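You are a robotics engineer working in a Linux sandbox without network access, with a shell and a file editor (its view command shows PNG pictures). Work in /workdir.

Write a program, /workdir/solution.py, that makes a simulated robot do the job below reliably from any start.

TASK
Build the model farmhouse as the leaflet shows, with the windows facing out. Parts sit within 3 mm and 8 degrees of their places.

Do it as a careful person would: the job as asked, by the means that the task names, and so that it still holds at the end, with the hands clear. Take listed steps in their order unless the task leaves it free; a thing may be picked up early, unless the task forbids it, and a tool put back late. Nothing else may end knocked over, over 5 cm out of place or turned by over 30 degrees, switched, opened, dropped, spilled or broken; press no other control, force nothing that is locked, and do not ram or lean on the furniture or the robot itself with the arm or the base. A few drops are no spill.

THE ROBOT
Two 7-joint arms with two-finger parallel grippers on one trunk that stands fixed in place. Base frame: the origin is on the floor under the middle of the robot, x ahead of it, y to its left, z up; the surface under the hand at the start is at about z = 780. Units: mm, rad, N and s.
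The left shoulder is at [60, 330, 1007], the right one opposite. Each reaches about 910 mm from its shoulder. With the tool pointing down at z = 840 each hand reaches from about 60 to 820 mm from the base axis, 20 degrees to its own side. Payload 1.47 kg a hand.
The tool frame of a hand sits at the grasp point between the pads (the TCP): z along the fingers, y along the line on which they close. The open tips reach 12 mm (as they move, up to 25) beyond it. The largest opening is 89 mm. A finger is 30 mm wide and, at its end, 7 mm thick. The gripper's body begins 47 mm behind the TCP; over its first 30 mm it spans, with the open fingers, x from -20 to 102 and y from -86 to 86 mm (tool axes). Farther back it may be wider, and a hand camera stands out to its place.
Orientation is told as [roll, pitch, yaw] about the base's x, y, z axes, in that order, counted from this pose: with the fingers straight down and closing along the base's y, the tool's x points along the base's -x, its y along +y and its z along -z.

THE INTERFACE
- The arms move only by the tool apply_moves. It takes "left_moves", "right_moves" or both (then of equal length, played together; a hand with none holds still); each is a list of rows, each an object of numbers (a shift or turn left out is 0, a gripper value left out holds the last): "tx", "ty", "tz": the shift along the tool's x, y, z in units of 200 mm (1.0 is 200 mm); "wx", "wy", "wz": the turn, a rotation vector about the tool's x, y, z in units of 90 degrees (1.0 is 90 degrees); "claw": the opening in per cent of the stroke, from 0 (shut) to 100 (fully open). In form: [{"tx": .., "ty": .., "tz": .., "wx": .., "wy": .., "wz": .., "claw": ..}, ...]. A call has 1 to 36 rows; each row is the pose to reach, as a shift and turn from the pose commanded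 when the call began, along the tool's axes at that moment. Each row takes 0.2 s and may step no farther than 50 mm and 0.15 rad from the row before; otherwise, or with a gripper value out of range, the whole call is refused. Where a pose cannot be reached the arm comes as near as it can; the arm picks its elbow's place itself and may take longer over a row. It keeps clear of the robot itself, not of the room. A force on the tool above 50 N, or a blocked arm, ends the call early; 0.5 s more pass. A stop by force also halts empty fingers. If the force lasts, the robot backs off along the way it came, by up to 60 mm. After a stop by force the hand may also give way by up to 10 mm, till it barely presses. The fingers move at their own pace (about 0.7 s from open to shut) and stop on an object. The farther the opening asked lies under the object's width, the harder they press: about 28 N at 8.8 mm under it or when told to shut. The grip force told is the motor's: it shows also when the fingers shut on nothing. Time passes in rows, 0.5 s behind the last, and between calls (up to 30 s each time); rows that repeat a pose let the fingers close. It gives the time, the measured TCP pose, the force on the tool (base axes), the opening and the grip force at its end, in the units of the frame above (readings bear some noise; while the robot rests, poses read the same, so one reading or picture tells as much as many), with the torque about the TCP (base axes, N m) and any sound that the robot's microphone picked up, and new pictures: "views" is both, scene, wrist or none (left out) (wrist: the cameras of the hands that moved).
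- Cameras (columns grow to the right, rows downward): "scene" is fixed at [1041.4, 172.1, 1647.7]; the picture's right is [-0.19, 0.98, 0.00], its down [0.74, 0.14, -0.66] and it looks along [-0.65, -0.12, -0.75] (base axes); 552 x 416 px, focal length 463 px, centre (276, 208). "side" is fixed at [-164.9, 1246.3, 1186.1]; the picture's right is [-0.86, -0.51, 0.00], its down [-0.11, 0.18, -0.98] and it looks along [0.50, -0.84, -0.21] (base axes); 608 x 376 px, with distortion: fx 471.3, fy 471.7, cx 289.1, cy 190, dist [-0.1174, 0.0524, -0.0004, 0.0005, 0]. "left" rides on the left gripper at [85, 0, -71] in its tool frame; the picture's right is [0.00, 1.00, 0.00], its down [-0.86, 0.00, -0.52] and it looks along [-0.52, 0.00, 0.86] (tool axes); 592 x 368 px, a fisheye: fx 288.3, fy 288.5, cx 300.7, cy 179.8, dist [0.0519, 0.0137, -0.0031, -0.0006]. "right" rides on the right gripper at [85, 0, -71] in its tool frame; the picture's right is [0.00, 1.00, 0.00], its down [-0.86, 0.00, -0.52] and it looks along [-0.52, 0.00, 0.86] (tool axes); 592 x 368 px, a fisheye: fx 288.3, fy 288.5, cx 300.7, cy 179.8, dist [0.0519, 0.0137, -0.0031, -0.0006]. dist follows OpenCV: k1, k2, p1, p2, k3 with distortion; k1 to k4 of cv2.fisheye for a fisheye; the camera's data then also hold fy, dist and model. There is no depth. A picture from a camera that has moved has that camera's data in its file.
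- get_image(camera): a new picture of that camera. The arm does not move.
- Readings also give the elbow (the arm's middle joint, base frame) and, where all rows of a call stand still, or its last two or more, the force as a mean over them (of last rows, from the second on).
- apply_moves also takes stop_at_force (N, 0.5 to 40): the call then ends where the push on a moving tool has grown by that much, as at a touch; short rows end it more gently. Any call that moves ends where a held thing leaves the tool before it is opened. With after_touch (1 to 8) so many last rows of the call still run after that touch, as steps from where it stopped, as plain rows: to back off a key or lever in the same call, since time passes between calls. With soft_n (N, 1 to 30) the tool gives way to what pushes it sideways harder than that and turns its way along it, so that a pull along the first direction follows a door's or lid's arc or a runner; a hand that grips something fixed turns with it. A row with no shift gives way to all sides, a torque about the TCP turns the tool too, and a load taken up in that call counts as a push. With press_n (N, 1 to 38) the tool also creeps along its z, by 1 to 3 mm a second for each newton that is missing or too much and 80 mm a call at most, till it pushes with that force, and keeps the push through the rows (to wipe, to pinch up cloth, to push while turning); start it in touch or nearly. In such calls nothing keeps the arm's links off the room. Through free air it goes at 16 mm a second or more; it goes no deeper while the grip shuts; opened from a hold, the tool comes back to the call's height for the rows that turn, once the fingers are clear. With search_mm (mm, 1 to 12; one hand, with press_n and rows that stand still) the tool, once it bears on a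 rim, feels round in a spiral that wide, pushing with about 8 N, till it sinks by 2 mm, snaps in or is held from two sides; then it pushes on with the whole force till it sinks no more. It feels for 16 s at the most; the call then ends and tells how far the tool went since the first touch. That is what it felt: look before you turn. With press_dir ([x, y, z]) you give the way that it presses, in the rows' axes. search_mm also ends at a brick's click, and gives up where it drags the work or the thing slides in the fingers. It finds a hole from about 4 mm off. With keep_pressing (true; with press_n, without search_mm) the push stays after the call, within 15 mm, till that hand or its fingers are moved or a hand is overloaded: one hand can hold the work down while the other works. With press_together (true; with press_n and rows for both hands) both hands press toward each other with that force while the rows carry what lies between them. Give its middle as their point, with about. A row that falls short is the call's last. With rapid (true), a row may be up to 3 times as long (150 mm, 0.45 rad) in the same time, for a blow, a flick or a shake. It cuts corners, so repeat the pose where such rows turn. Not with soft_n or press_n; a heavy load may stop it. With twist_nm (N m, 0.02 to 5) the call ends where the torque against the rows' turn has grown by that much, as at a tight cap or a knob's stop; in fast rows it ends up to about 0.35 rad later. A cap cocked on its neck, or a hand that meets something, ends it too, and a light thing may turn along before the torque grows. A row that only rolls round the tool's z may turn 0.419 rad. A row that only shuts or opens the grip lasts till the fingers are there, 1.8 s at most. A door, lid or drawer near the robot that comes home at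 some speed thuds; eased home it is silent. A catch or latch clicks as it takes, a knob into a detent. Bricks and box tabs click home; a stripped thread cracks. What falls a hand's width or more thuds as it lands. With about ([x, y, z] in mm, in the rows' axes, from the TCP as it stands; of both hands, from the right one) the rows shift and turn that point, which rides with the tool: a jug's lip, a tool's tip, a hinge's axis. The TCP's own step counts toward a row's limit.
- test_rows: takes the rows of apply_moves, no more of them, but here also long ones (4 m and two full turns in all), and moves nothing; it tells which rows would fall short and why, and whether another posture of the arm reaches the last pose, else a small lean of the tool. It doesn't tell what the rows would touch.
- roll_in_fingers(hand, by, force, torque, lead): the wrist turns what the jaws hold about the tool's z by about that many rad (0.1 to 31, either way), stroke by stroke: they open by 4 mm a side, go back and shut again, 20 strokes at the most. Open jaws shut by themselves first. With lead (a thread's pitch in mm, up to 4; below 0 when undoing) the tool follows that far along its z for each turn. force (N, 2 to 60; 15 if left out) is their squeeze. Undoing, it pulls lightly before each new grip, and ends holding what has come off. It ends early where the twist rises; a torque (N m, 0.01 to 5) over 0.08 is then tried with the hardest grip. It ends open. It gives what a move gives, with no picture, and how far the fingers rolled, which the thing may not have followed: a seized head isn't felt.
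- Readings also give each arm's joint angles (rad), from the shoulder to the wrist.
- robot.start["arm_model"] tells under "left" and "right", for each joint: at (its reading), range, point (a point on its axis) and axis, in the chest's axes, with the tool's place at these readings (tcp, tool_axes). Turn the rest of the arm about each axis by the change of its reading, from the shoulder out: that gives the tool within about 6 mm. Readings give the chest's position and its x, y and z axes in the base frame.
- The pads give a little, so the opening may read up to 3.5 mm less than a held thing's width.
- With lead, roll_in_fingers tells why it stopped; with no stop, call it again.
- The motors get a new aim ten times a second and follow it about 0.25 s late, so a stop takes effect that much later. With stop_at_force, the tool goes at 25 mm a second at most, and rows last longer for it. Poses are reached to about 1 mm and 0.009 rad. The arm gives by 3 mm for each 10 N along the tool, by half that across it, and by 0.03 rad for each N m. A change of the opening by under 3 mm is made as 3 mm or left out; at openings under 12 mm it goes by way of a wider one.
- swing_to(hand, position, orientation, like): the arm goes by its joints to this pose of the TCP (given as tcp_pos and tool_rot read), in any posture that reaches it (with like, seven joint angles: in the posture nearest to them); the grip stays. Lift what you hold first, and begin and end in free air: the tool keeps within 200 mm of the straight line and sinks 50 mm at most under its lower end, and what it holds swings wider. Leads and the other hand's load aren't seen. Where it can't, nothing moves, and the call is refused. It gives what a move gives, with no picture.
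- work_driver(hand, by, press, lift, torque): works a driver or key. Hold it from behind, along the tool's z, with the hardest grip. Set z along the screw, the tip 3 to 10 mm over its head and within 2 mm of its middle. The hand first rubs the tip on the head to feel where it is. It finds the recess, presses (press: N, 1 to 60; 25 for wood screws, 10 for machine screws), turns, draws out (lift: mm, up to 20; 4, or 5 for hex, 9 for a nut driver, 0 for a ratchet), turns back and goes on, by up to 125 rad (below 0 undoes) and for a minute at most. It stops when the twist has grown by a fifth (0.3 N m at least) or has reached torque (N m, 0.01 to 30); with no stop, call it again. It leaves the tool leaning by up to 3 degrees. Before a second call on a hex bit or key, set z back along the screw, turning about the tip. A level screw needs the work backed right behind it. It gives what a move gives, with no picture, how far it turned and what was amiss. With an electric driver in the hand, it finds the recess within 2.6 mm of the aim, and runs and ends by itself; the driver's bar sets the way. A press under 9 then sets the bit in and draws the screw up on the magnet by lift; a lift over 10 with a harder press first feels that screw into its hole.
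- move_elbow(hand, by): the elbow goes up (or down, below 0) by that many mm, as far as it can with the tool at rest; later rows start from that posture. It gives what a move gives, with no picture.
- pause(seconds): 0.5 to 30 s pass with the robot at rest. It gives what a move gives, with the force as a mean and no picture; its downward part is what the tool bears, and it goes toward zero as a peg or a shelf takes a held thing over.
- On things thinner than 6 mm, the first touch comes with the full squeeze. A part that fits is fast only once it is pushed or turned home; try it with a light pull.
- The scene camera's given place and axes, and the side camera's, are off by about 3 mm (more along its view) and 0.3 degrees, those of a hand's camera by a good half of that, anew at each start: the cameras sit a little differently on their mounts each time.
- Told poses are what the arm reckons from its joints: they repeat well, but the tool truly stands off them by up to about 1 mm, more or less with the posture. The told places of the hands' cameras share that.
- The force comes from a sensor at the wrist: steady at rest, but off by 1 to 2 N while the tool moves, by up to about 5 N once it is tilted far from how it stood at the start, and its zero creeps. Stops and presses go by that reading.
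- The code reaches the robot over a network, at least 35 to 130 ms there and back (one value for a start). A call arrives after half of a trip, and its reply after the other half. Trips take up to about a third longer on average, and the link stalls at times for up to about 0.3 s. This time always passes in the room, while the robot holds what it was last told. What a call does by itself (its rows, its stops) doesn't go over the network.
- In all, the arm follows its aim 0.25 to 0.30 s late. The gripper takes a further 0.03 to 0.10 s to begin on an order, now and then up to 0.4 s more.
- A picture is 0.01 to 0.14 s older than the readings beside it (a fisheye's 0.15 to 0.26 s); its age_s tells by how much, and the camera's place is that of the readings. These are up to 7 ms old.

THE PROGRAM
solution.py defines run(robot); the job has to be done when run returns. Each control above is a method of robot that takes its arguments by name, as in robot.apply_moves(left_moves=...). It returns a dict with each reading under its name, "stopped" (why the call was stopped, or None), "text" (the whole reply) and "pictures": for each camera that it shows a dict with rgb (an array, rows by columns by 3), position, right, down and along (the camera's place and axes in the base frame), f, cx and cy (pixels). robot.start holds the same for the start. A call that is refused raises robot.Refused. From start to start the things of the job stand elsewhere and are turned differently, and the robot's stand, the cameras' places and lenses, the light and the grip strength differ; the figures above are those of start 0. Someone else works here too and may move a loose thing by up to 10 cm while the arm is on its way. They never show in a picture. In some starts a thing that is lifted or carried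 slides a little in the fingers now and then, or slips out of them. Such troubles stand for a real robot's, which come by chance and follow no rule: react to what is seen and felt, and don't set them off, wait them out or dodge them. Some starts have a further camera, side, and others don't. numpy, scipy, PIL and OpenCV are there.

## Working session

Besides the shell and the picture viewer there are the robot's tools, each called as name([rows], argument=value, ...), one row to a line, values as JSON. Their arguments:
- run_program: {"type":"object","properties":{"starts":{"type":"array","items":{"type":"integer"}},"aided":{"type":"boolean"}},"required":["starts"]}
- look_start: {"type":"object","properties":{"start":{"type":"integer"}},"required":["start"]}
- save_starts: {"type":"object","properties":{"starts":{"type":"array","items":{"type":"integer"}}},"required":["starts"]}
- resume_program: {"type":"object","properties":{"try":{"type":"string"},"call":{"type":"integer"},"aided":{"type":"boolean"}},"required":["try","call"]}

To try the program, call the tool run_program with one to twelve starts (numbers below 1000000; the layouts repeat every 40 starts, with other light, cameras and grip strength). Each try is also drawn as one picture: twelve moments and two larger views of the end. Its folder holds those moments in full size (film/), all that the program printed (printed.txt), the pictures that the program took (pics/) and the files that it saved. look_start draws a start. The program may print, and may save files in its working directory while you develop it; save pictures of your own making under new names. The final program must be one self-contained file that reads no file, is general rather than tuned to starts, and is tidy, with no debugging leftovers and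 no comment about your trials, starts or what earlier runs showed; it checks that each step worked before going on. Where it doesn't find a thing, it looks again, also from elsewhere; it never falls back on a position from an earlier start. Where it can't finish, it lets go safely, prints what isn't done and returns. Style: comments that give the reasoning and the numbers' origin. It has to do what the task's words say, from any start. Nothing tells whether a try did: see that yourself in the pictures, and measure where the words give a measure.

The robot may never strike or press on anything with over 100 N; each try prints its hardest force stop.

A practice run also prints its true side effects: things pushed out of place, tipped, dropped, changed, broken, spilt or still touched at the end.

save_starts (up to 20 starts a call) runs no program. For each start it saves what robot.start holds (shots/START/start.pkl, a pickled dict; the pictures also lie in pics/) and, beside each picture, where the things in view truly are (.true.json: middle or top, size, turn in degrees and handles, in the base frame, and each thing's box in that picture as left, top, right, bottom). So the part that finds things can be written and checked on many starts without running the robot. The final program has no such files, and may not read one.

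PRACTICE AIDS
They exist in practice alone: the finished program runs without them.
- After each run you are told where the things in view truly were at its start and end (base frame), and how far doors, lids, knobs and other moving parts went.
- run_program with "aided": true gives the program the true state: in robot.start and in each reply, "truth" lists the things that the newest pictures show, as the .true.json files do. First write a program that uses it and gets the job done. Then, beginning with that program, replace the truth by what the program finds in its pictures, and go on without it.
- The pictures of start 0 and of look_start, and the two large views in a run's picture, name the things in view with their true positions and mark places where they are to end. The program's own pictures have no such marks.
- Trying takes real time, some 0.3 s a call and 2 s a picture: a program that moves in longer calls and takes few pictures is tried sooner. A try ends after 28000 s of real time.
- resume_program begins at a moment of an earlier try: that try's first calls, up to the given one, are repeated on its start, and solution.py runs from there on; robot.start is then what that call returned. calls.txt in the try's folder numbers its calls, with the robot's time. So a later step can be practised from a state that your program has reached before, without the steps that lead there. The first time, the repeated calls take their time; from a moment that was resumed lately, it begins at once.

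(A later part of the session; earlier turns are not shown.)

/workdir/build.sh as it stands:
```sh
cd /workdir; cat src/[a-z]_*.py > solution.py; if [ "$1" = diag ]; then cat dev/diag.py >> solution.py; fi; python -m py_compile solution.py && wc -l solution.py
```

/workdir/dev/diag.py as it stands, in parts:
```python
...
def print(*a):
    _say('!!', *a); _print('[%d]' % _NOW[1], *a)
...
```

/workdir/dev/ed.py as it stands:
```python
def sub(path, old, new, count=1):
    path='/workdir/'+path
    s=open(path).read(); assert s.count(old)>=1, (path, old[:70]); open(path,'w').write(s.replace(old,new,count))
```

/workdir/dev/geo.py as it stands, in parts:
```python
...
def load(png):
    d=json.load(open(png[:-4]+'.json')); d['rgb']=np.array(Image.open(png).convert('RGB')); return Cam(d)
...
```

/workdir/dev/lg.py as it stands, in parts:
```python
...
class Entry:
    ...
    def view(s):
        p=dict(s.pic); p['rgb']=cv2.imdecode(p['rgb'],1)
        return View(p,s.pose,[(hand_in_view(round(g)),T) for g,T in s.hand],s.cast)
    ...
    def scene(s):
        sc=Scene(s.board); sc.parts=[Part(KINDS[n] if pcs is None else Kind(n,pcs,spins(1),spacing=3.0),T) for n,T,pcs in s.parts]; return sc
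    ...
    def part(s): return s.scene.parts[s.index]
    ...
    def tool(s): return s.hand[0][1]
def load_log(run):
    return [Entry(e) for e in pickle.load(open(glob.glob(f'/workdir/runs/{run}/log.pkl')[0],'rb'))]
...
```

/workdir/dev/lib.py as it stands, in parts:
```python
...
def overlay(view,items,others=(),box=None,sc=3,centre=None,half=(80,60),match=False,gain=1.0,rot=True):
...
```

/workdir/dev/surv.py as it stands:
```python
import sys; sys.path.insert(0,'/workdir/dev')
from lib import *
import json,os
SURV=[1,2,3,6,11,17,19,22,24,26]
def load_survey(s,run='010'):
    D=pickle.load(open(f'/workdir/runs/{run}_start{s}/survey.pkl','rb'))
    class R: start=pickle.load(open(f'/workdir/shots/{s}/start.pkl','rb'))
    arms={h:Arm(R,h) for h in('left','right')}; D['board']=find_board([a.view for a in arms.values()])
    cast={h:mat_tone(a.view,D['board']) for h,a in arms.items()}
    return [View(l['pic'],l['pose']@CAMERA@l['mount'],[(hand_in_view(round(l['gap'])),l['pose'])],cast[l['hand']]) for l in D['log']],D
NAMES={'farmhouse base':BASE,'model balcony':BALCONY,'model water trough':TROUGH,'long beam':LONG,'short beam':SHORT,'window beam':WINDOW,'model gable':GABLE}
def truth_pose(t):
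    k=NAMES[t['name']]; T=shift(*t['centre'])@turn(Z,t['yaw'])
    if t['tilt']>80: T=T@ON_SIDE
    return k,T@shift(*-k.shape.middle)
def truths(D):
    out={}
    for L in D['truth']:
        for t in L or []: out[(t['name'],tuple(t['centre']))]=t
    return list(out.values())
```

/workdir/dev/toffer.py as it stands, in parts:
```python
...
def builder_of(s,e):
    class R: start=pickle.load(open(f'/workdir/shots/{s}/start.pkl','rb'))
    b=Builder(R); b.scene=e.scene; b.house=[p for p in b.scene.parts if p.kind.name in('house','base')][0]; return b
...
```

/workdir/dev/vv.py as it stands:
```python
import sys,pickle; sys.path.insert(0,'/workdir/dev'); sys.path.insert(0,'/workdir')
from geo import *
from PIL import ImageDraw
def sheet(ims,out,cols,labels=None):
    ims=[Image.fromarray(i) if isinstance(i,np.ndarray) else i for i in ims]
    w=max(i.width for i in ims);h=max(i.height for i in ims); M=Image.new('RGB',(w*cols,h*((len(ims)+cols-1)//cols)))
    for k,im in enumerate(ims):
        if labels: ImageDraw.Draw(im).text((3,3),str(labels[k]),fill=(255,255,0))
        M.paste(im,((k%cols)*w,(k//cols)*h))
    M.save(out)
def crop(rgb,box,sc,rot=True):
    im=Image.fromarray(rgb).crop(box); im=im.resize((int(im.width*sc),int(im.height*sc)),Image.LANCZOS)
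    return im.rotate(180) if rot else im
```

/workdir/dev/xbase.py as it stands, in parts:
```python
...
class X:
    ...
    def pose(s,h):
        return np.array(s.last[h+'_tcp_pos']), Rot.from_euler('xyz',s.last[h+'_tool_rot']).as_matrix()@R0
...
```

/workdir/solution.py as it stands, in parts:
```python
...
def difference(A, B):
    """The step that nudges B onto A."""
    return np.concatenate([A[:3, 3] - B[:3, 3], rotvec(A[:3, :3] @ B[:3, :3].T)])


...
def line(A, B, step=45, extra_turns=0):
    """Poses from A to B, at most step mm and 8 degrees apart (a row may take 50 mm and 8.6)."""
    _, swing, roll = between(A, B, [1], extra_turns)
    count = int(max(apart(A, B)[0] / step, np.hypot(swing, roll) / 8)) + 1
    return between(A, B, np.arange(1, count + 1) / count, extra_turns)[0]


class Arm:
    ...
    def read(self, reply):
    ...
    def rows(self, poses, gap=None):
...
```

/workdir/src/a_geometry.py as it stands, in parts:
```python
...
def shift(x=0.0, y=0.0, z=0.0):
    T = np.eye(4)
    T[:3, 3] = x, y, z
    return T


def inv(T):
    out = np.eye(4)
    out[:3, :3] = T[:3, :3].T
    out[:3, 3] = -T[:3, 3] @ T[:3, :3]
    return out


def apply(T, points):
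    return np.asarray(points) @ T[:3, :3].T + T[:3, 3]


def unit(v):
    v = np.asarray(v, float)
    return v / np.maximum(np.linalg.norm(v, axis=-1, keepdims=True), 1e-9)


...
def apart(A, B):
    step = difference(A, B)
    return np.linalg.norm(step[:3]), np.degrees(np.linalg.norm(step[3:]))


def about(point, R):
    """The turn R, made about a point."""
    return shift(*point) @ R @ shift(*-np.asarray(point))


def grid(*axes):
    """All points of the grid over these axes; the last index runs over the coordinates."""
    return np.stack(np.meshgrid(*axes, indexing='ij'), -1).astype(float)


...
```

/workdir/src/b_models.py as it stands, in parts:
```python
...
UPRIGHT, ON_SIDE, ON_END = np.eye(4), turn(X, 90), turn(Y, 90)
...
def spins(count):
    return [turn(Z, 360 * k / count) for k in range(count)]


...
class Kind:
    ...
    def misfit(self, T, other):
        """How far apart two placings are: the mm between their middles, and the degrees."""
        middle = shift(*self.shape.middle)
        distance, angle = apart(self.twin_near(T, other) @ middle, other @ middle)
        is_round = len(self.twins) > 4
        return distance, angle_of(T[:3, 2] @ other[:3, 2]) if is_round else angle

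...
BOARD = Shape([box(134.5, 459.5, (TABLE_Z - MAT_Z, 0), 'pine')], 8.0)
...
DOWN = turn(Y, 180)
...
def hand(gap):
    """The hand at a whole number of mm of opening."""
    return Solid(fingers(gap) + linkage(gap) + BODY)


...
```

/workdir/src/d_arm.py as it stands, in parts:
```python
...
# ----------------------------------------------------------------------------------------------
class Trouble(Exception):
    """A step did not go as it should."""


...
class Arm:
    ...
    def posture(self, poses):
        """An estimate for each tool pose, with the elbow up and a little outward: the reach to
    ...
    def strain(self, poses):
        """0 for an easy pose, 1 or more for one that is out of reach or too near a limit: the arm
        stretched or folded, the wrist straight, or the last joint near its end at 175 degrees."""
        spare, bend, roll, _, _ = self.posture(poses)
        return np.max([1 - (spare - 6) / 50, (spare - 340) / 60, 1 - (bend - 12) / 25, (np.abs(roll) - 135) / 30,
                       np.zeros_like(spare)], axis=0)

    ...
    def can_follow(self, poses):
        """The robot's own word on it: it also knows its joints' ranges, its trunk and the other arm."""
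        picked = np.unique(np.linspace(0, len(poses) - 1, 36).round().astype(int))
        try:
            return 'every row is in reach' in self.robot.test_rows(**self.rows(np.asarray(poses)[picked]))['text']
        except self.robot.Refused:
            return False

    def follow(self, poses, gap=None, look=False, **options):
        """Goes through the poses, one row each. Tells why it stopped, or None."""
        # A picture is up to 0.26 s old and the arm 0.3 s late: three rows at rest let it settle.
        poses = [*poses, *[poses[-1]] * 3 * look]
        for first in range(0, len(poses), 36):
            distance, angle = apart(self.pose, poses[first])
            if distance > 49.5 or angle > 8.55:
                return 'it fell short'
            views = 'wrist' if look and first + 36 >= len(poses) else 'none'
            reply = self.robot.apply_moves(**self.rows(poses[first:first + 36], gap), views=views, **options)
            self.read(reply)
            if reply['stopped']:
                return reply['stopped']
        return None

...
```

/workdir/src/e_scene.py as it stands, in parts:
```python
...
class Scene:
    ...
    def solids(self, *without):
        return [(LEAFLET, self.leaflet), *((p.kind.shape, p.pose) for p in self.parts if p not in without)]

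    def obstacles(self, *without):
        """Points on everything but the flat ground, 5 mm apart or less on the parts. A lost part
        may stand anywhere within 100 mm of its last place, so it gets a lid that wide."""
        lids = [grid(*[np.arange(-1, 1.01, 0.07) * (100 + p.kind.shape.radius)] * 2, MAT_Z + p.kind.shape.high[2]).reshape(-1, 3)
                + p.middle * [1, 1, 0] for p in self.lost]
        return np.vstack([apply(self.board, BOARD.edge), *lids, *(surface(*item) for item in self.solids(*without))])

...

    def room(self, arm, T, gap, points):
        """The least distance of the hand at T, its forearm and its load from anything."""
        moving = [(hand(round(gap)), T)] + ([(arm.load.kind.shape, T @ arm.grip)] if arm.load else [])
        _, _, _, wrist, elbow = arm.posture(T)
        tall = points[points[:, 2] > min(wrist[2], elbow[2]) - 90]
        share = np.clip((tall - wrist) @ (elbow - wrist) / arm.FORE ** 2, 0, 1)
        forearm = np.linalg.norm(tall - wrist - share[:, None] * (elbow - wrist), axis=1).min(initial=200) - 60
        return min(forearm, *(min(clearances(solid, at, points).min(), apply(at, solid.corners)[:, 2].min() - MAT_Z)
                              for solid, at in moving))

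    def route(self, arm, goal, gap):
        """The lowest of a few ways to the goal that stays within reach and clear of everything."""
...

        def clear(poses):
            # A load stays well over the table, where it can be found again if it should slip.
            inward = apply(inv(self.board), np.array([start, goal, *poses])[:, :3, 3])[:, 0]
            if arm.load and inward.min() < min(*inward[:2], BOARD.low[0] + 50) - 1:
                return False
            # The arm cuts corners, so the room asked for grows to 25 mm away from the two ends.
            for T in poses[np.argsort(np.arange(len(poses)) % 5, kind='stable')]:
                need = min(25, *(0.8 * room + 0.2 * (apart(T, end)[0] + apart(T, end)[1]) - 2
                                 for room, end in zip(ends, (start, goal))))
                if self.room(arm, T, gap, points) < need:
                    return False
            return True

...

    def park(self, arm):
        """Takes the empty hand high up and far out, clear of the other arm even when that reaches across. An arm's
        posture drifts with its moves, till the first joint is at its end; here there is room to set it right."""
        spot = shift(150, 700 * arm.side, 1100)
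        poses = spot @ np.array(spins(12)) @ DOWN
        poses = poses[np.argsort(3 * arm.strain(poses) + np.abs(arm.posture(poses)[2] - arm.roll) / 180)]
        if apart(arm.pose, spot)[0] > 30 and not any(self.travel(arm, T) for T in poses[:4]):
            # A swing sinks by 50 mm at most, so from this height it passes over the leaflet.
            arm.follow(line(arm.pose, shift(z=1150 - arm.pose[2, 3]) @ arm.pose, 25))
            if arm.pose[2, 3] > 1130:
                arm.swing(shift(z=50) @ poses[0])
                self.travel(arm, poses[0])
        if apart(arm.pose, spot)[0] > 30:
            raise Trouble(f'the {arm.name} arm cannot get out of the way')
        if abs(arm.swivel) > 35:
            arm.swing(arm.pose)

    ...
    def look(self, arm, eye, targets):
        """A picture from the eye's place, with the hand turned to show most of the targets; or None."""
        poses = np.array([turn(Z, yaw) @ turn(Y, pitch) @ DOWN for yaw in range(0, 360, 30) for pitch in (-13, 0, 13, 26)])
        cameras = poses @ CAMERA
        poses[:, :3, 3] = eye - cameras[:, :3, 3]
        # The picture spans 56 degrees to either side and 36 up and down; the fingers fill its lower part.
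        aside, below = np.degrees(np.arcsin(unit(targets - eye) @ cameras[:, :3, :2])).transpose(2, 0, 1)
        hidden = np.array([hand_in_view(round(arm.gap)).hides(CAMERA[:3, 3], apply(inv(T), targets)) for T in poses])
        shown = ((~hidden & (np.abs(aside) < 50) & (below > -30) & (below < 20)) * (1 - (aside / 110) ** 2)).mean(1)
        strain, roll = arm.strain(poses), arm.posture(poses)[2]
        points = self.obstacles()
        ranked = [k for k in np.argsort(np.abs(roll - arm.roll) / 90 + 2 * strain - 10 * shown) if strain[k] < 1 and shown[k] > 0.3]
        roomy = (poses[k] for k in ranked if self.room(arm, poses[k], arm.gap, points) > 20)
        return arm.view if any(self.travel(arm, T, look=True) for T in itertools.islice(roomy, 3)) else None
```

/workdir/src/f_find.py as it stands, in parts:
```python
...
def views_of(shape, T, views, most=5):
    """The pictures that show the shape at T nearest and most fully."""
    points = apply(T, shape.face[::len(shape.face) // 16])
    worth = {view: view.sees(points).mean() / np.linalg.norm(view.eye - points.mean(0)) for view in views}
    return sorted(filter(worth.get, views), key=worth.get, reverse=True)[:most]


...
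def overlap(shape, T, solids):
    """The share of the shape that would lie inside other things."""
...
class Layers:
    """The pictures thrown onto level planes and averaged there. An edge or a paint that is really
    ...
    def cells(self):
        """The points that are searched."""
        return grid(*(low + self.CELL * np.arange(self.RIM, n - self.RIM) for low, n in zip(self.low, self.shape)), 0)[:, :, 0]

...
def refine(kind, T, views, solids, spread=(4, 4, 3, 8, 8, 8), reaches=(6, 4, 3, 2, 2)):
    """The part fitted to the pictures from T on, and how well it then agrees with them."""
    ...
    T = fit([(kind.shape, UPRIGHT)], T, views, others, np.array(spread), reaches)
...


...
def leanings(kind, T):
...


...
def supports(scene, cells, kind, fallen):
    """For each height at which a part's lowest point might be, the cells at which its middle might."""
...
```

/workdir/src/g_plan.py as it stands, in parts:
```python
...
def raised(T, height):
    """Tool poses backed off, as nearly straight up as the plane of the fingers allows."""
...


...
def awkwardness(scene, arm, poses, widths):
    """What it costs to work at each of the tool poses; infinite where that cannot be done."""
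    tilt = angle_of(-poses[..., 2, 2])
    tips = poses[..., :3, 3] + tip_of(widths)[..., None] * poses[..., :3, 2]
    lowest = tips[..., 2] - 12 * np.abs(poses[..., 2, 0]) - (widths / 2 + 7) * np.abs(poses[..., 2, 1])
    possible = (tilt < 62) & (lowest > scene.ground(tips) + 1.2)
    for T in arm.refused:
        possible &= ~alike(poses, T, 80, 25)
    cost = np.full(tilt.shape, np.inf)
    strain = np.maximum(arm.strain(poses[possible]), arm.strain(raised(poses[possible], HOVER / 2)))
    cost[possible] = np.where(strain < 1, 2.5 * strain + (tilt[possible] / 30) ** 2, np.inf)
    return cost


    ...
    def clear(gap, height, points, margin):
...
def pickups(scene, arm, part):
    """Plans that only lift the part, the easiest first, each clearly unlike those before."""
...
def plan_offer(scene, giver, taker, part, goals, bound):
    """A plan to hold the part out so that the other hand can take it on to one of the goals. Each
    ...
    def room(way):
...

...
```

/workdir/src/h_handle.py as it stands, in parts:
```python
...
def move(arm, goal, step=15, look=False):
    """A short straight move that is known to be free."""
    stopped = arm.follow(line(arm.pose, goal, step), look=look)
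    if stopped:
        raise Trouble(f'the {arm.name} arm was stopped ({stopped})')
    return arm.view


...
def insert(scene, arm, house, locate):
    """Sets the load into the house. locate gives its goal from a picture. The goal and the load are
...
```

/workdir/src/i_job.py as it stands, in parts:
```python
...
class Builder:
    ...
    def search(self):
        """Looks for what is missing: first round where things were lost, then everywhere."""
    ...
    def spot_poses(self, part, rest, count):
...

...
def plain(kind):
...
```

```bash
cd /workdir; grep -v test_rows runs/023_start8/diag.txt | awk -F'[|\\]]' '$2>=438 && $2<=446' | cut -c1-150; sed -n '302,306p' runs/023_start11/calls.txt; cat > /tmp/t4.py <<'E'
import sys; sys.path.insert(0,'/workdir/dev')
from toffer import *
import lib
L=load_log('023_start11'); e=[e for e in L if e.call==303][0]; b=builder_of(11,e); a=b.arms[0]
print(e.tool.round(2)); 
for h in (0,-20,-50): print(h,[np.round(v) for v in a.posture(raised(e.tool,h))[:3]], a.strain(raised(e.tool,h)))
L=load_log('023_start8'); e=[e for e in L if e.call==443][0]; b=builder_of(8,e); sc=b.scene; a=b.arms[0]
print(e.tool.round(2), e.part.middle, sc.board[:3,3])
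a.other.pose=shift(150,-700,1100)@DOWN; a.other.gap=28
a.pose=e.tool; a.load=e.part; a.grip=inv(raised(e.tool,-50))@e.part.pose; a.gap=a.width=19.4; a.roll=a.posture(a.pose)[2]; e.part.pose=a.pose@a.grip
print([np.round(v) for v in a.posture(a.pose)[:3]])
a.can_follow=lambda p: True
pts=sc.obstacles(a.load)
print('room',sc.room(a,a.pose,19.4,pts))
e2=[e for e in L if e.call==480][0]
for spin in spins(4):
    G=about(e2.part.pose[:3,3] if False else e2.tool[:3,3],spin)@e2.tool
    print(G[:3,3].round(),sc.room(a,G,19.4,pts),[np.round(v) for v in a.posture(G)[:3]],sc.route(a,G,19.4) is not None)
E
python /tmp/t4.py
```

```text
[ 849|438]   track 0.71 -0.7 -0.3 0.3 / -0.0 0.2 -0.0 parent 0.0 -0.0 -0.0 / -0.0 -0.0 -0.1
[ 849|438]   seat turret 0.36 max 0.5 z -0.0..0.3 slant 45
[ 849|438] PLACED turret seen off by -0.0 -0.2 0.1 / -0.8 0.5 0.3 house 499.4 -193.9 790.7 84.3
[ 854|440] GRASP left chimney at 387 -159 807 cost 1.4 gap 27 tilt 15/15 lean 0 tip -0 -6 14 -> 470 -153 930 real 1064
[ 865|443]   confirm chimney 0.57 -2.2 -0.3 -0.7 / -0.4 -0.2 -0.4
[ 870|445]   lower 0.7 off -0.1 0.5 0.0 / 0.1 0.1 -0.2 F 0.5 -0.8 -0.1 -
302 599.7 s test_rows
303 603.3 s apply_moves
304 604.6 s apply_moves
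305 605.3 s apply_moves
306 605.5 s test_rows
[[ 8.700e-01  1.900e-01 -4.500e-01  5.154e+02]
 [ 1.700e-01 -9.800e-01 -8.000e-02  4.299e+02]
 [-4.600e-01 -1.000e-02 -8.900e-01  8.616e+02]
 [ 0.000e+00  0.000e+00  0.000e+00  1.000e+00]]
0 [np.float64(123.0), np.float64(86.0), np.float64(10.0)] 0.0
-20 [np.float64(127.0), np.float64(83.0), np.float64(10.0)] 0.0
-50 [np.float64(131.0), np.float64(79.0), np.float64(10.0)] 0.0
[[-9.000e-01  3.700e-01  2.400e-01  3.866e+02]
 [ 3.500e-01  9.300e-01 -1.000e-01 -1.585e+02]
 [-2.600e-01 -0.000e+00 -9.700e-01  8.783e+02]
 [ 0.000e+00  0.000e+00  0.000e+00  1.000e+00]] [ 387.35495626 -158.59212391  806.69869857] [ 469.25154965 -150.60278879  789.03789832]
[np.float64(173.0), np.float64(42.0), np.float64(-124.0)]
room 22.314722
[ 466. -152. 1018.] 24.321253 [np.float64(37.0), np.float64(85.0), np.float64(49.0)] False
[ 466. -152. 1018.] 30.0 [np.float64(38.0), np.float64(84.0), np.float64(139.0)] False
[ 466. -152. 1018.] 24.13877 [np.float64(37.0), np.float64(85.0), np.float64(-131.0)] False
[ 466. -152. 1018.] 30.0 [np.float64(36.0), np.float64(85.0), np.float64(-41.0)] False
```

```bash
cd /workdir; rm -f /tmp/a.png; ls runs/023_start11/film; python - <<'E'
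from PIL import Image
import glob,sys,pickle
sys.path.insert(0,'/workdir/dev')
from lg import *
L=load_log('023_start11'); e=[e for e in L if e.call==303][0]
fs=sorted(glob.glob('runs/023_start11/film/*.png'))
o=Image.new('RGB',(640+592+640,400)); o.paste(Image.open(fs[1]),(0,0)); o.paste(Image.fromarray(e.view.rgb),(640,0))
f=[f for f in L if f.what=='find' and f.call>305][2]; o.paste(Image.fromarray(f.view.rgb),(640+592,0)); o.save('/tmp/a.png')
m=pickle.load(open('shots/11/start.pkl','rb'))['arm_model']['left']
print({k:v for k,v in m.items() if k!='joints'}.keys()); print([np.degrees(j['range']).round() for j in m['joints']])
E
```

```text
00_0s.png
01_43s.png
02_81s.png
03_120s.png
04_176s.png
05_221s.png
06_312s.png
07_385s.png
08_540s.png
09_746s.png
10_829s.png
11_951s.png
dict_keys(['at', 'range', 'point', 'axis', 'slides', 'tcp', 'tool_axes'])Traceback (most recent call last):
  File "<stdin>", line 10, in <module>
KeyError: 'joints'
```

View /tmp/a.png

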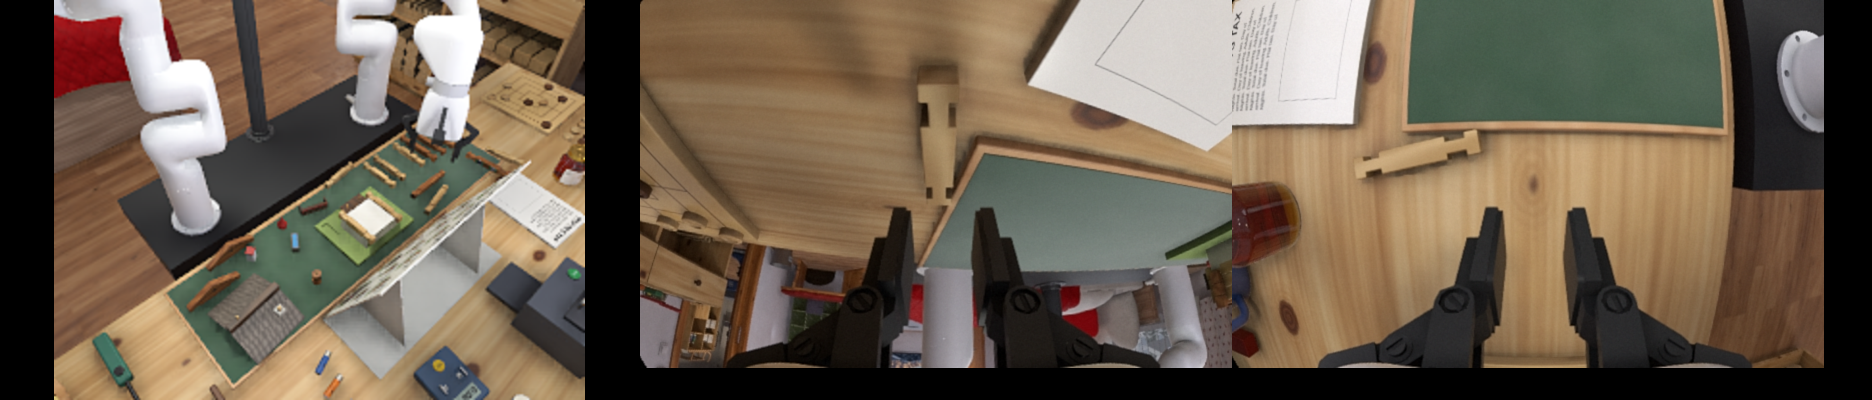

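```bash
cd /workdir; bash build.sh; cat >> solution.py <<'E'

def run(robot):
    from PIL import Image
    arm = Arm(robot, 'left'); s = robot.start
    print('start', s['left_tcp_pos'], np.degrees(s['left_tool_rot']).round(1), s['left_wrist_force'], s['left_torque'], np.degrees(s['left_joint angles']).round())
    T = raised(arm.pose, -20)
    print(robot.test_rows(**arm.rows(line(arm.pose, raised(arm.pose, -50), 8)))['text'][:400])
    for k in range(3):
        r = robot.apply_moves(**arm.rows(line(arm.pose, T, 8)), views='both' if k == 0 else 'none'); arm.read(r)
        print(r['stopped'], difference(arm.pose, T).round(2), r['left_wrist_force'], r['left_torque'], np.degrees(r['left_joint angles']).round())
E
python - <<'E'
import pickle,numpy as np
print(np.degrees(pickle.load(open('/workdir/shots/11/start.pkl','rb'))['arm_model']['left']['range']).round().tolist())
E
```

```text
1951 solution.py
[[-175.0, 175.0], [-116.0, 118.0], [-175.0, 175.0], [-3.0, 181.0], [-175.0, 175.0], [-95.0, 178.0], [-175.0, 175.0]]
```

resume_program(try="023_start11", call=303)

```text
start 11: the program ran to its end; ended at 607 s after 4 calls; force stops 1, the hardest at 55 N; side effects: honey/cap is still touched; picture: runs/024_start11/film.png
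truly, at the start (base frame, mm): farmhouse base middle [401.0, -50.0, 817.0], turned -90.0 degrees; model balcony middle [278.0, -109.0, 800.0], turned 72.0 degrees; model water trough middle [332.0, -214.0, 798.0], turned -126.0 degrees; long beam middle [312.0, 385.0, 798.0], turned 0.0 degrees; long beam middle [312.0, 344.0, 798.0], turned 0.0 degrees; short beam middle [312.0, 221.0, 798.0], turned 0.0 degrees; short beam middle [241.0, 17.0, 798.0], turned 96.0 degrees; window beam middle [485.0, 351.0, 798.0], turned 6.0 degrees; window beam middle [421.0, 170.0, 798.0], turned -90.0 degrees; short beam middle [312.0, 139.0, 798.0], turned 0.0 degrees; short beam middle [312.0, 98.0, 798.0], turned 0.0 degrees; long beam middle [312.0, 303.0, 798.0], turned 0.0 degrees; long beam middle [312.0, 262.0, 798.0], turned 0.0 degrees; short beam middle [493.0, 429.0, 787.0], turned -169.0 degrees; short beam middle [470.0, 143.0, 798.0], turned 101.0 degrees; model gable middle [252.0, -342.0, 809.0], turned 93.0 degrees
truly, at the end (base frame, mm): farmhouse base middle [401.0, -50.0, 817.0], turned -90.0 degrees; model balcony middle [357.0, -50.0, 848.0], turned -90.0 degrees; model water trough middle [363.0, -130.0, 805.0], turned -90.0 degrees; long beam middle [451.0, -49.0, 882.0], turned -90.0 degrees; long beam middle [379.0, -50.0, 882.0], turned -90.0 degrees; short beam middle [415.0, -3.0, 873.0], turned 1.0 degrees; short beam middle [415.0, -95.0, 891.0], turned 0.0 degrees; window beam middle [452.0, -50.0, 864.0], turned 90.0 degrees; window beam middle [379.0, -50.0, 864.0], turned -90.0 degrees; short beam middle [416.0, -4.0, 855.0], turned 0.0 degrees; short beam middle [416.0, -96.0, 855.0], turned 0.0 degrees; long beam middle [451.0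, -50.0, 846.0], turned -90.0 degrees; long beam middle [379.0, -50.0, 846.0], turned 90.0 degrees; short beam middle [493.0, 429.0, 787.0], turned -169.0 degrees; short beam middle [415.0, -95.0, 873.0], turned 0.0 degrees; model gable middle [252.0, -342.0, 809.0], turned 93.0 degrees
start [515.3, 429.8, 861.5] [  -0.5  -27.5 -168.8] [-4.9, -0.3, 7.5] [0.24, -1.12, 0.12] [ -2.  29. -12.  95.   4.  84.  -5.]
every row is in reach
None [ 2.83  0.14  9.5   0.02 -0.07  0.  ] [-10.7, -2.2, 23.4] [0.86, -3.14, 0.1] [ -1.  27. -12. 100.   4.  77.  -4.]
None [ 2.30e-01 -9.60e-01  1.14e+01  1.00e-02 -4.00e-02 -0.00e+00] [-16.4, -4.2, 35.0] [1.28, -4.64, 0.05] [ -1.  28. -12.  99.   4.  80.  -4.]
stopped in row 2 (left hand): the force on the tool passed its limit at 55 N (the readings are from after the stop); the commanded pose is now the measured one [ 1.073e+01 -2.160e+00  1.160e+01  2.000e-02 -9.000e-02 -1.000e-02] [-3.1, -2.9, 4.5] [0.37, -0.77, -0.15] [ -1.  26. -12. 100.   4.  77.  -4.]
```

```bash
cd /workdir; rm -f /tmp/a.png; cat > /tmp/t5.py <<'E'
import sys; sys.path.insert(0,'/workdir/dev')
from lg import *
# top-down mosaics (table plane) in board axes, from the start pictures of the fixed camera
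ims=[];labs=[]
for s in (8,9,11,12,17,21):
    st=pickle.load(open(f'/workdir/shots/{s}/start.pkl','rb')); B=load_log(f'023_start{s}')[0].board
    p=st['pictures']['scene']; P=apply(B,grid(np.arange(520,-200,-2.5),np.arange(900,-900,-2.5),-9)[:,:,0])
    q=(P-np.array(p['position']))@np.array([p['right'],p['down'],p['along']]).T
    u=q[...,:2]/q[...,2:]*p['f']+[p['cx'],p['cy']]
    im=Image.fromarray(cv2.remap(np.asarray(p['rgb']),u.astype(np.float32),None,cv2.INTER_LINEAR)); d=ImageDraw.Draw(im)
    for m in (0,70): d.rectangle([(900-459-m)/2.5,(520-134-m)/2.5,(900+459+m)/2.5,(520+134)/2.5],outline=(0,255,255))
    ims.append(im); labs.append(str(s))
sheet(ims,'/tmp/a.png',2,labs)
E
python /tmp/t5.py; cat > /tmp/t4.py <<'E'
import sys; sys.path.insert(0,'/workdir/dev')
from toffer import *
import lib
L=load_log('023_start8'); e=[e for e in L if e.call==443][0]; b=builder_of(8,e); sc=b.scene; a=b.arms[0]
a.other.pose=shift(150,-700,1100)@DOWN; a.other.gap=28
a.pose=e.tool; a.load=e.part; a.grip=inv(raised(e.tool,-50))@e.part.pose; a.gap=a.width=19.4; a.roll=a.posture(a.pose)[2]; e.part.pose=a.pose@a.grip
a.can_follow=lambda p: True
pts=sc.obstacles(a.load)
for way in (Z,unit([-.34,.94,0])+Z,Z-X):
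    print([round(float(sc.room(a,shift(*h*way)@a.pose,19.4,pts))) for h in range(0,200,20)])
E
python /tmp/t4.py
```

```text
[22, 24, 22, 22, 28, 30, 30, 30, 30, 30]
[22, 30, 30, 30, 30, 30, 30, 30, 30, 30]
[22, 30, 30, 30, 30, 30, 30, 30, 30, 30]
```

View /tmp/a.png

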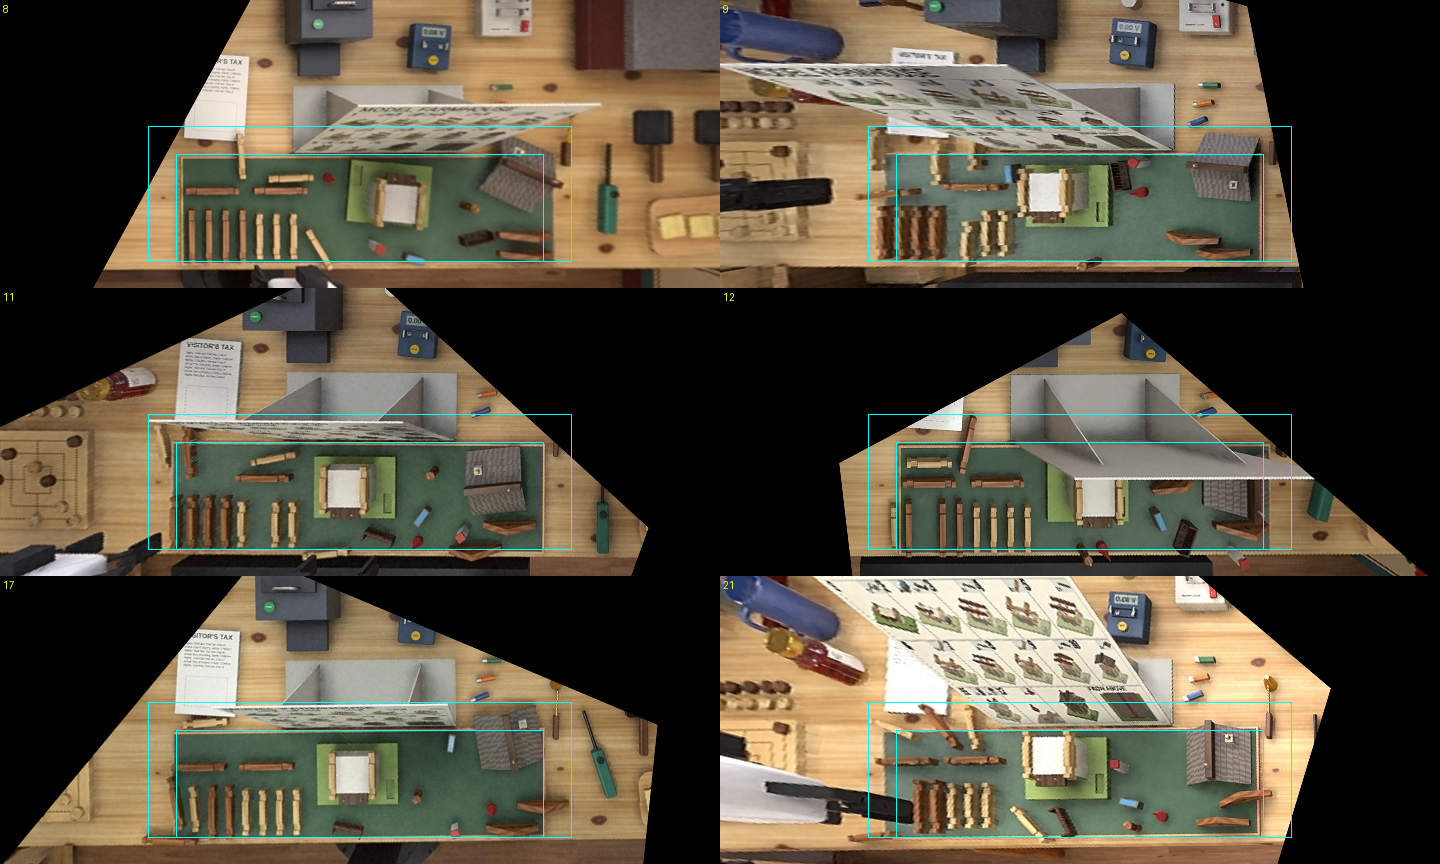

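```bash
cd /workdir; python - <<'E'
import sys; sys.path.insert(0,'dev')
from ed import sub
sub('src/e_scene.py','''    def room(self, arm, T, gap, points):''','''    def trespass(self, poses):
        """How deep the hand reaches, at each pose, into the space where unknown things may stand. The kit's
        own place is taken to end 70 mm beyond the board, and a jar or mug to be 150 mm high at most."""
        local = inv(self.board) @ poses
        corners = hand(40).corners[::2]
        x, y, z = np.moveaxis(local[..., :3, :3] @ corners.T + local[..., :3, 3:], -2, 0)
        beyond = np.maximum(x - BOARD.high[0], np.abs(y) - BOARD.high[1])
        return np.minimum(beyond - 70, BOARD.low[2] + 150 - z).max(-1).clip(0)

    def room(self, arm, T, gap, points):''')
s=open('src/e_scene.py').read()
a=s.index('        def clear(poses):'); b=s.index('    def park(self, arm):')
s=s[:a]+'''        def clear(poses, margin):
            # A load stays well over the table, where it can be found again if it should slip.
            inward = apply(inv(self.board), np.array([start, goal, *poses])[:, :3, 3])[:, 0]
            if arm.load and inward.min() < min(*inward[:2], BOARD.low[0] + 50) - 1:
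                return False
            # The room asked for grows from what there is at the two ends.
            for T in poses[np.argsort(np.arange(len(poses)) % 5, kind='stable')]:
                need = min(margin, *(0.8 * room + 0.2 * sum(apart(T, end)) - 2 for room, end in zip(ends, (start, goal))))
                if self.room(arm, T, gap, points) < need:
                    return False
            return True

        ways = sorted(itertools.product((None, 0, 30, 70, 120, 180), (0, 80, 180)), key=lambda way: (-20 if way[0] is None else way[0]) + way[1])
        # The arm cuts corners by about half a row, so a narrow way has to be taken in short rows.
        for (margin, step), (lift, back) in itertools.product(((25, 45), (12, 15)), ways):
            vias = [start.copy(), goal.copy()]
            for via in vias:
                via[2, 3] = via[2, 3] if lift is None else max(start[2, 3], goal[2, 3]) + lift
                via[:2, 3] += back * unit(arm.shoulder[:2] + [150, 0] - via[:2, 3])
            # The last joint cannot turn round and round: take the way that does not pass its end.
            for extra in (0, -1, 1):
                middle = line(*vias, step, extra)
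                if np.abs(np.diff([arm.roll, *arm.posture(middle)[2]])).max() < 120:
                    break
            legs = [line(start, vias[0], step), middle, line(vias[1], goal, step)]
            poses = np.concatenate([leg for leg, begin in zip(legs, (start, *vias)) if sum(apart(begin, leg[-1])) > 0.5] or legs[2:])
            spare, bend = arm.posture(poses)[:2]
            in_reach = spare.min() > min(5, spare[0] - 1) and spare.max() < max(420, spare[0] + 1) and bend.min() > min(8, bend[0] - 1)
            if in_reach and not self.trespass(np.array([vias[0], *middle])).any() and clear(poses, margin) and arm.can_follow(poses):
                return poses
        return None

    def travel(self, arm, goal, gap=None, look=False):
        """Takes the hand to the goal. False if there is no way there. Where unknown things may stand, it comes down by feel."""
        poses = self.route(arm, goal, arm.gap if gap is None else gap)
        if poses is None:
            return False
        free = len(poses) - np.cumprod(self.trespass(poses)[::-1] > 0).sum()
        stopped = arm.follow(poses[:free], gap, look and free == len(poses))
        if stopped:
            raise Trouble(f'the {arm.name} arm was stopped on its way ({stopped})')
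        if arm.follow(poses[free:], gap, look, stop_at_force=TOUCH):
            arm.refused.append(goal)
            raise Trouble(f'the {arm.name} hand met something beside the board')
        return True

'''+s[b:]
open('src/e_scene.py','w').write(s)
sub('src/e_scene.py','''        strain, roll = arm.strain(poses), arm.posture(poses)[2]
        points = self.obstacles()
        ranked = [k for k in np.argsort(np.abs(roll - arm.roll) / 90 + 2 * strain - 10 * shown) if strain[k] < 1 and shown[k] > 0.3]
''','''        strain, roll, points = arm.strain(poses), arm.posture(poses)[2], self.obstacles()
        costs = np.abs(roll - arm.roll) / 90 + 2 * strain + self.trespass(poses) / 15 - 10 * shown
        ranked = [k for k in np.argsort(costs) if strain[k] < 1 and shown[k] > 0.3]
''')
sub('src/g_plan.py','2.5 * strain + (tilt[possible] / 30) ** 2, np.inf)','2.5 * strain + (tilt[possible] / 30) ** 2 + scene.trespass(poses[possible]) / 15, np.inf)')
sub('src/d_arm.py','poses = [*poses, *[poses[-1]] * 3 * look]','poses = [*poses, *list(poses[-1:]) * 3 * look]')
sub('src/d_arm.py','''class Trouble(Exception):''','''# The force reading is off by up to 2 N while the tool moves; twice that is surely a touch.
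TOUCH = 4


class Trouble(Exception):''')
sub('src/h_handle.py','''    """A short straight move that is known to be free."""
    stopped = arm.follow(line(arm.pose, goal, step), look=look)
''','''    """A short straight move that ought to be free. Going down, it is still ready to stop at a touch."""
    options = {'stop_at_force': TOUCH} if goal[2, 3] < arm.pose[2, 3] - 10 else {}
    stopped = arm.follow(line(arm.pose, goal, step), look=look, **options)
''')
E
cat > /tmp/t6.py <<'E'
import sys; sys.path.insert(0,'/workdir/dev')
from toffer import *
import lib
c=hand(40).corners; print(len(c), c[::2].min(0), c[::2].max(0), c.min(0), c.max(0))
L=load_log('023_start8'); e=[e for e in L if e.call==443][0]; b=builder_of(8,e); sc=b.scene; a=b.arms[0]
a.other.pose=shift(150,-700,1100)@DOWN; a.other.gap=28
a.pose=e.tool; a.load=e.part; a.grip=inv(raised(e.tool,-50))@e.part.pose; a.gap=a.width=19.4; a.roll=a.posture(a.pose)[2]; e.part.pose=a.pose@a.grip
a.can_follow=lambda p: True
e2=[e for e in L if e.call==480][0]
for spin in spins(4):
    G=about(e2.tool[:3,3],spin)@e2.tool; t=time.process_time(); r=sc.route(a,G,19.4); print(r is not None and len(r), round(time.process_time()-t,1))
L=load_log('023_start11'); e=[e for e in L if e.call==303][0]; b=builder_of(11,e); sc=b.scene; part=e.part
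print(sc.trespass(np.array([e.tool,raised(e.tool,-50)])))
for p in itertools.islice(pickups(sc,b.arms[0],part),6):
    T=part.pose@p.tool; print(round(p.cost,1),T[:3,2].round(2),sc.trespass(T))
goals=b.spot_poses(part,UPRIGHT,4)
p=plan_offer(sc,b.arms[0],b.arms[1],part,goals,40); T=part.pose@p.tool; print('offer',p.cost,T[:3,2].round(2),sc.trespass(T))
# how often did the logged poses of the last runs trespass?
for s in (8,9,11,12,14,17,18,21):
    L=load_log(f'023_start{s}'); sc=L[0].scene
    print(s,[(e.call,e.what[:4],int(sc.trespass(e.tool))) for e in L if sc.trespass(e.tool)>0])
E
python /tmp/t6.py
```

```text
204 [ -58.  -70. -300.] [110.          70.          23.67826524] [ -58.  -70. -300.] [110.          70.          23.67826524]
35 0.4
46 0.4
16 0.2
24 0.3
[56.12804789 73.86887631]
5.5 [-0.  0. -1.] 37.71032801514764
5.9 [ 0.25  0.05 -0.97] 14.008331648859553
7.5 [-0.25 -0.05 -0.97] 49.38323944530373
8.5 [ 0.25  0.05 -0.97] 19.128070940113275
7.4 [-0.49 -0.09 -0.87] 72.62086487642051
offer 11.063265613494869 [ 0.25  0.05 -0.97] 14.008331648859553
8 [(28, 'find', 16)]
9 [(30, 'find', 11), (63, 'find', 11), (165, 'conf', 13)]
11 [(30, 'find', 11), (168, 'conf', 28), (303, 'conf', 56), (315, 'find', 15), (315, 'find', 53), (315, 'find', 14), (317, 'conf', 23)]
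12 [(30, 'find', 16), (62, 'find', 16), (99, 'conf', 7), (316, 'find', 24), (316, 'find', 53), (385, 'conf', 10)]
14 [(28, 'find', 11)]
17 [(32, 'find', 11), (317, 'conf', 22)]
18 [(29, 'find', 15), (274, 'conf', 1)]
21 [(57, 'find', 14), (318, 'find', 12)]
```

```bash
cd /workdir; python - <<'E'
import sys; sys.path.insert(0,'dev')
from ed import sub
sub('src/e_scene.py','''        corners = hand(40).corners[::2]
        x, y, z = np.moveaxis(local[..., :3, :3] @ corners.T + local[..., :3, 3:], -2, 0)
''','''        x, y, z = np.moveaxis(local[..., :3, :3] @ hand(40).corners.T + local[..., :3, 3:], -2, 0)
''')
E
for s in 9 12 21; do echo == $s; grep "FIND\|DETECT" runs/023_start$s/diag.txt | cut -c1-120; done; grep "GRASP.*long\|GRASP.*window" runs/023_start21/diag.txt | cut -c1-110; cat dev/tdet.py; cat dev/tfind.py
```

```text
== 9
[  48| 30] FIND 12 views; missing ['short beam']
[ 138| 63] FIND 12 views; missing []
== 12
[  54| 30] FIND 12 views; missing ['long beam']
[ 140| 62] FIND 12 views; missing []
[ 636|316] DETECT long beam cpu 5 0.50 at 321 250 798 up 0.00 -0.00 1.00
[ 636|316] FIND 5 views; missing []
[ 679|337] DETECT long beam cpu 6 0.54 at 321 250 798 up 0.00 -0.00 1.00
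[ 679|337] FIND 5 views; missing []
[ 950|477] DETECT roof cpu 36 0.53 at 420 -308 820 up -0.00 -0.00 1.00
[ 950|477] FIND 5 views; missing []
== 21
[  48| 28] FIND 12 views; missing ['long beam']
[ 127| 57] FIND 12 views; missing ['long beam']
[ 658|318] FIND 12 views; missing []
[ 210| 93] GRASP left long beam at 655 200 799 cost 1.1 gap 22 tilt 0/0 lean 0 tip 0 0 -3 -> 529 -101 846 real
[ 252|114] GRASP left long beam at 463 212 798 cost 1.4 gap 22 tilt 15/15 lean 0 tip -1 0 -3 -> 601 -101 847 r
[ 387|179] GRASP left window beam at 572 119 799 cost 0.4 gap 23 tilt 0/1 lean 0 tip 15 -1 -6 -> 529 -100 865 
[ 425|199] GRASP left window beam at 572 284 799 cost 1.1 gap 23 tilt 15/15 lean 0 tip 14 -1 -5 -> 601 -101 86
[ 564|269] GRASP left long beam at 463 253 798 cost 1.1 gap 22 tilt 0/0 lean 0 tip 0 0 -7 -> 529 -100 882 real
[ 658|318] GRASP left long beam at 392 368 797 cost 2.2 gap 22 tilt 22/15 lean 0 tip -2 0 -8 -> 601 -101 883 r
import sys; sys.path.insert(0,'/workdir/dev')
from lg import *
# tdet.py run:call:kind ...
ims=[];labels=[]
for a in sys.argv[1:]:
    run,call,name=a.split(':'); L=load_log(run); E=[e for e in L if e.what=='find' and e.call==int(call)]; views=[e.view for e in E]; sc=E[0].scene
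    kind=KINDS[name.replace('_',' ')]; last=[T for n,T,_ in E[0].lost if n==kind.name][0]; c=apply(last,kind.shape.middle)
    lay=Layers(views,c-150,c+150); t=time.process_time()
    cand=lay.search(kind,[*kind.rests,*propped(kind)],supports(sc,lay.cells(),kind,True))
    print(a,' '.join('%.3f@%s:%.1f>%.2f'%(s,apply(T,kind.shape.middle).round().astype(int),T[2,2],refine(kind,T,views,sc.solids())[0]) for s,T in cand[:4]))
    r=detect(sc,lay,kind,1,[last],True)
    for T in r:
        s=refine(kind,T,views,sc.solids())[0]; print('    ->','%.2f'%s,apply(T,kind.shape.middle).round(),T[2,:3].round(2),'cpu %.0f'%(time.process_time()-t))
        for v in views_of(kind.shape,T,views,2):
            h=int(max(40,kind.shape.radius*1.5)); ims.append(overlay(v,[(kind.shape,T)],sc.solids(),centre=apply(T,kind.shape.middle),half=(h,h),sc=110/h)); labels.append(a[4:])
if ims: sheet(ims,'/tmp/a.png',6,labels)
from surv import *
for s in map(int,sys.argv[1:]):
    views,D=load_survey(s); t=time.time()
    class R: start=pickle.load(open(f'/workdir/shots/{s}/start.pkl','rb'))
    b=Builder(R); b.scene=Scene(D['board']); B=D['board']
    b.find(views,B[:3,3]-[170,580,0],B[:3,3]+[250,580,0]); errs=[]
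    for tr in truths(D):
        if tr['name'] not in NAMES: continue
        k,T=truth_pose(tr); c=[p for p in b.scene.parts if plain(p.kind) is plain(k)]
        if not c: errs.append((99,tr['name'])); continue
        p=min(c,key=lambda p:np.linalg.norm(p.middle-tr['centre'])); errs.append((round(np.linalg.norm(p.middle-tr['centre']),1),tr['name'][:12]))
    sc=sorted((round(refine(p.kind,p.pose,views,b.scene.solids(p))[0],2),p.kind.name) for p in b.scene.parts)
    print(s,'missing',[k.name for k in b.missing()],'worst',[(float(a),n) for a,n in sorted(errs)[-2:]],'low',[(float(a),n) for a,n in sc[:3]],'win',sum(p.kind is WINDOW for p in b.scene.parts),'%.0fs'%(time.time()-t))
```

```bash
cd /workdir; rm -f /tmp/a.png; cat > dev/tmiss.py <<'E'
import sys; sys.path.insert(0,'/workdir/dev')
from lg import *
# tmiss.py run:call:latercall -- why was a part that turned up by latercall not found at call
ims=[];labs=[]
for a in sys.argv[1:]:
    run,call,later=a.split(':'); L=load_log(run); E=[e for e in L if e.what=='find' and e.call==int(call)]; views=[e.view for e in E]
    after=[e for e in L if e.call>int(call)][0].scene; late=[e for e in L if e.call>int(later)][0].scene
    new=[p for p in late.parts if p.kind.name not in('house','base') and all(np.linalg.norm(p.middle-q.middle)>15 for q in after.parts)]
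    for p in new:
        kind=plain(p.kind); s,T=refine(kind,p.pose,views,after.solids()); B=after.board
        print(a,kind.name,p.middle.round(),'board',apply(inv(B),p.middle).round(),'up',p.pose[2,:3].round(2),'score %.2f'%s,'overlap %.2f'%overlap(kind.shape,T,after.solids()))
        lay=Layers(views,p.middle-60,p.middle+60)
        for sc_,U in lay.search(kind,kind.rests,supports(after,lay.cells(),kind,False))[:8]:
            d,an=kind.misfit(U,p.pose)
            if d<25: print('    cand %.3f d %.0f a %.0f'%(sc_,d,an),'-> %.2f'%refine(kind,U,views,after.solids())[0],['%.2f'%refine(kind,V,views,after.solids())[0] for V in leanings(kind,U)],'overlap %.2f'%overlap(kind.shape,U,after.solids()))
        for v in views_of(kind.shape,T,views,3): ims.append(overlay(v,[(kind.shape,T)],after.solids(),centre=p.middle,half=(90,90),sc=1.5)); labs.append(a[4:])
sheet(ims,'/tmp/a.png',6,labs)
E
python dev/tmiss.py 023_start21:28:318 023_start21:57:318 023_start9:30:63 023_start12:30:62
```

```text
023_start21:28:318 long beam [392. 368. 797.] board [-130.  466.    9.] up [-0.13  0.01  0.99] score 0.41 overlap 0.00
    cand 0.045 d 6 a 90 -> 0.20 ['0.16', '0.18', '0.17', '0.15'] overlap 0.00
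    cand 0.043 d 9 a 8 -> 0.20 ['0.19', '0.19', '0.17', '0.17'] overlap 0.00
    cand 0.039 d 5 a 9 -> 0.22 ['0.21', '0.22', '0.28', '0.20'] overlap 0.00
    cand 0.039 d 11 a 90 -> 0.16 ['0.17', '0.13', '0.16', '0.15'] overlap 0.00
    cand 0.034 d 4 a 9 -> 0.40 ['0.25', '0.19', '0.40', '0.16'] overlap 0.00
    cand 0.034 d 4 a 91 -> 0.18 ['0.20', '0.15', '0.15', '0.16'] overlap 0.00
    cand 0.025 d 13 a 8 -> 0.17 ['0.16', '0.15', '0.11', '0.15'] overlap 0.00
023_start21:57:318 long beam [392. 368. 797.] board [-130.  466.    9.] up [-0.13  0.01  0.99] score 0.39 overlap 0.00
    cand 0.051 d 9 a 8 -> 0.27 ['0.19', '0.24', '0.22', '0.24'] overlap 0.00
    cand 0.046 d 5 a 8 -> 0.26 ['0.15', '0.23', '0.36', '0.19'] overlap 0.00
    cand 0.045 d 11 a 90 -> 0.20 ['0.17', '0.16', '0.14', '0.21'] overlap 0.00
    cand 0.044 d 6 a 90 -> 0.22 ['0.20', '0.19', '0.16', '0.17'] overlap 0.00
    cand 0.044 d 3 a 90 -> 0.21 ['0.17', '0.18', '0.19', '0.15'] overlap 0.00
    cand 0.041 d 2 a 8 -> 0.31 ['0.16', '0.28', '0.39', '0.21'] overlap 0.00
    cand 0.034 d 10 a 90 -> 0.17 ['0.17', '0.15', '0.18', '0.15'] overlap 0.00
    cand 0.029 d 13 a 90 -> 0.19 ['0.16', '0.17', '0.20', '0.15'] overlap 0.00
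023_start9:30:63 short beam [514. 510. 796.] board [145. 460.   7.] up [-0.14  0.03  0.99] score 0.51 overlap 0.00
    cand 0.029 d 4 a 8 -> 0.38 ['0.33', '0.32', '0.50', '0.30'] overlap 0.00
023_start12:30:62 long beam [514. 190. 798.] board [145. 290.   9.] up [0.12 0.04 0.99] score 0.40 overlap 0.00
    cand 0.027 d 7 a 88 -> 0.16 ['0.13', '0.17', '0.13', '0.17'] overlap 0.00
    cand 0.026 d 5 a 8 -> 0.21 ['0.19', '0.21', '0.16', '0.39'] overlap 0.00
    cand 0.026 d 9 a 8 -> 0.20 ['0.22', '0.20', '0.18', '0.21'] overlap 0.00
    cand 0.025 d 2 a 8 -> 0.33 ['0.19', '0.35', '0.21', '0.40'] overlap 0.00
    cand 0.025 d 11 a 88 -> 0.16 ['0.13', '0.17', '0.12', '0.15'] overlap 0.00
    cand 0.022 d 3 a 88 -> 0.16 ['0.14', '0.18', '0.14', '0.25'] overlap 0.00
    cand 0.018 d 16 a 8 -> 0.16 ['0.15', '0.14', '0.13', '0.14'] overlap 0.00
    cand 0.018 d 14 a 88 -> 0.12 ['0.11', '0.13', '0.11', '0.13'] overlap 0.00
```

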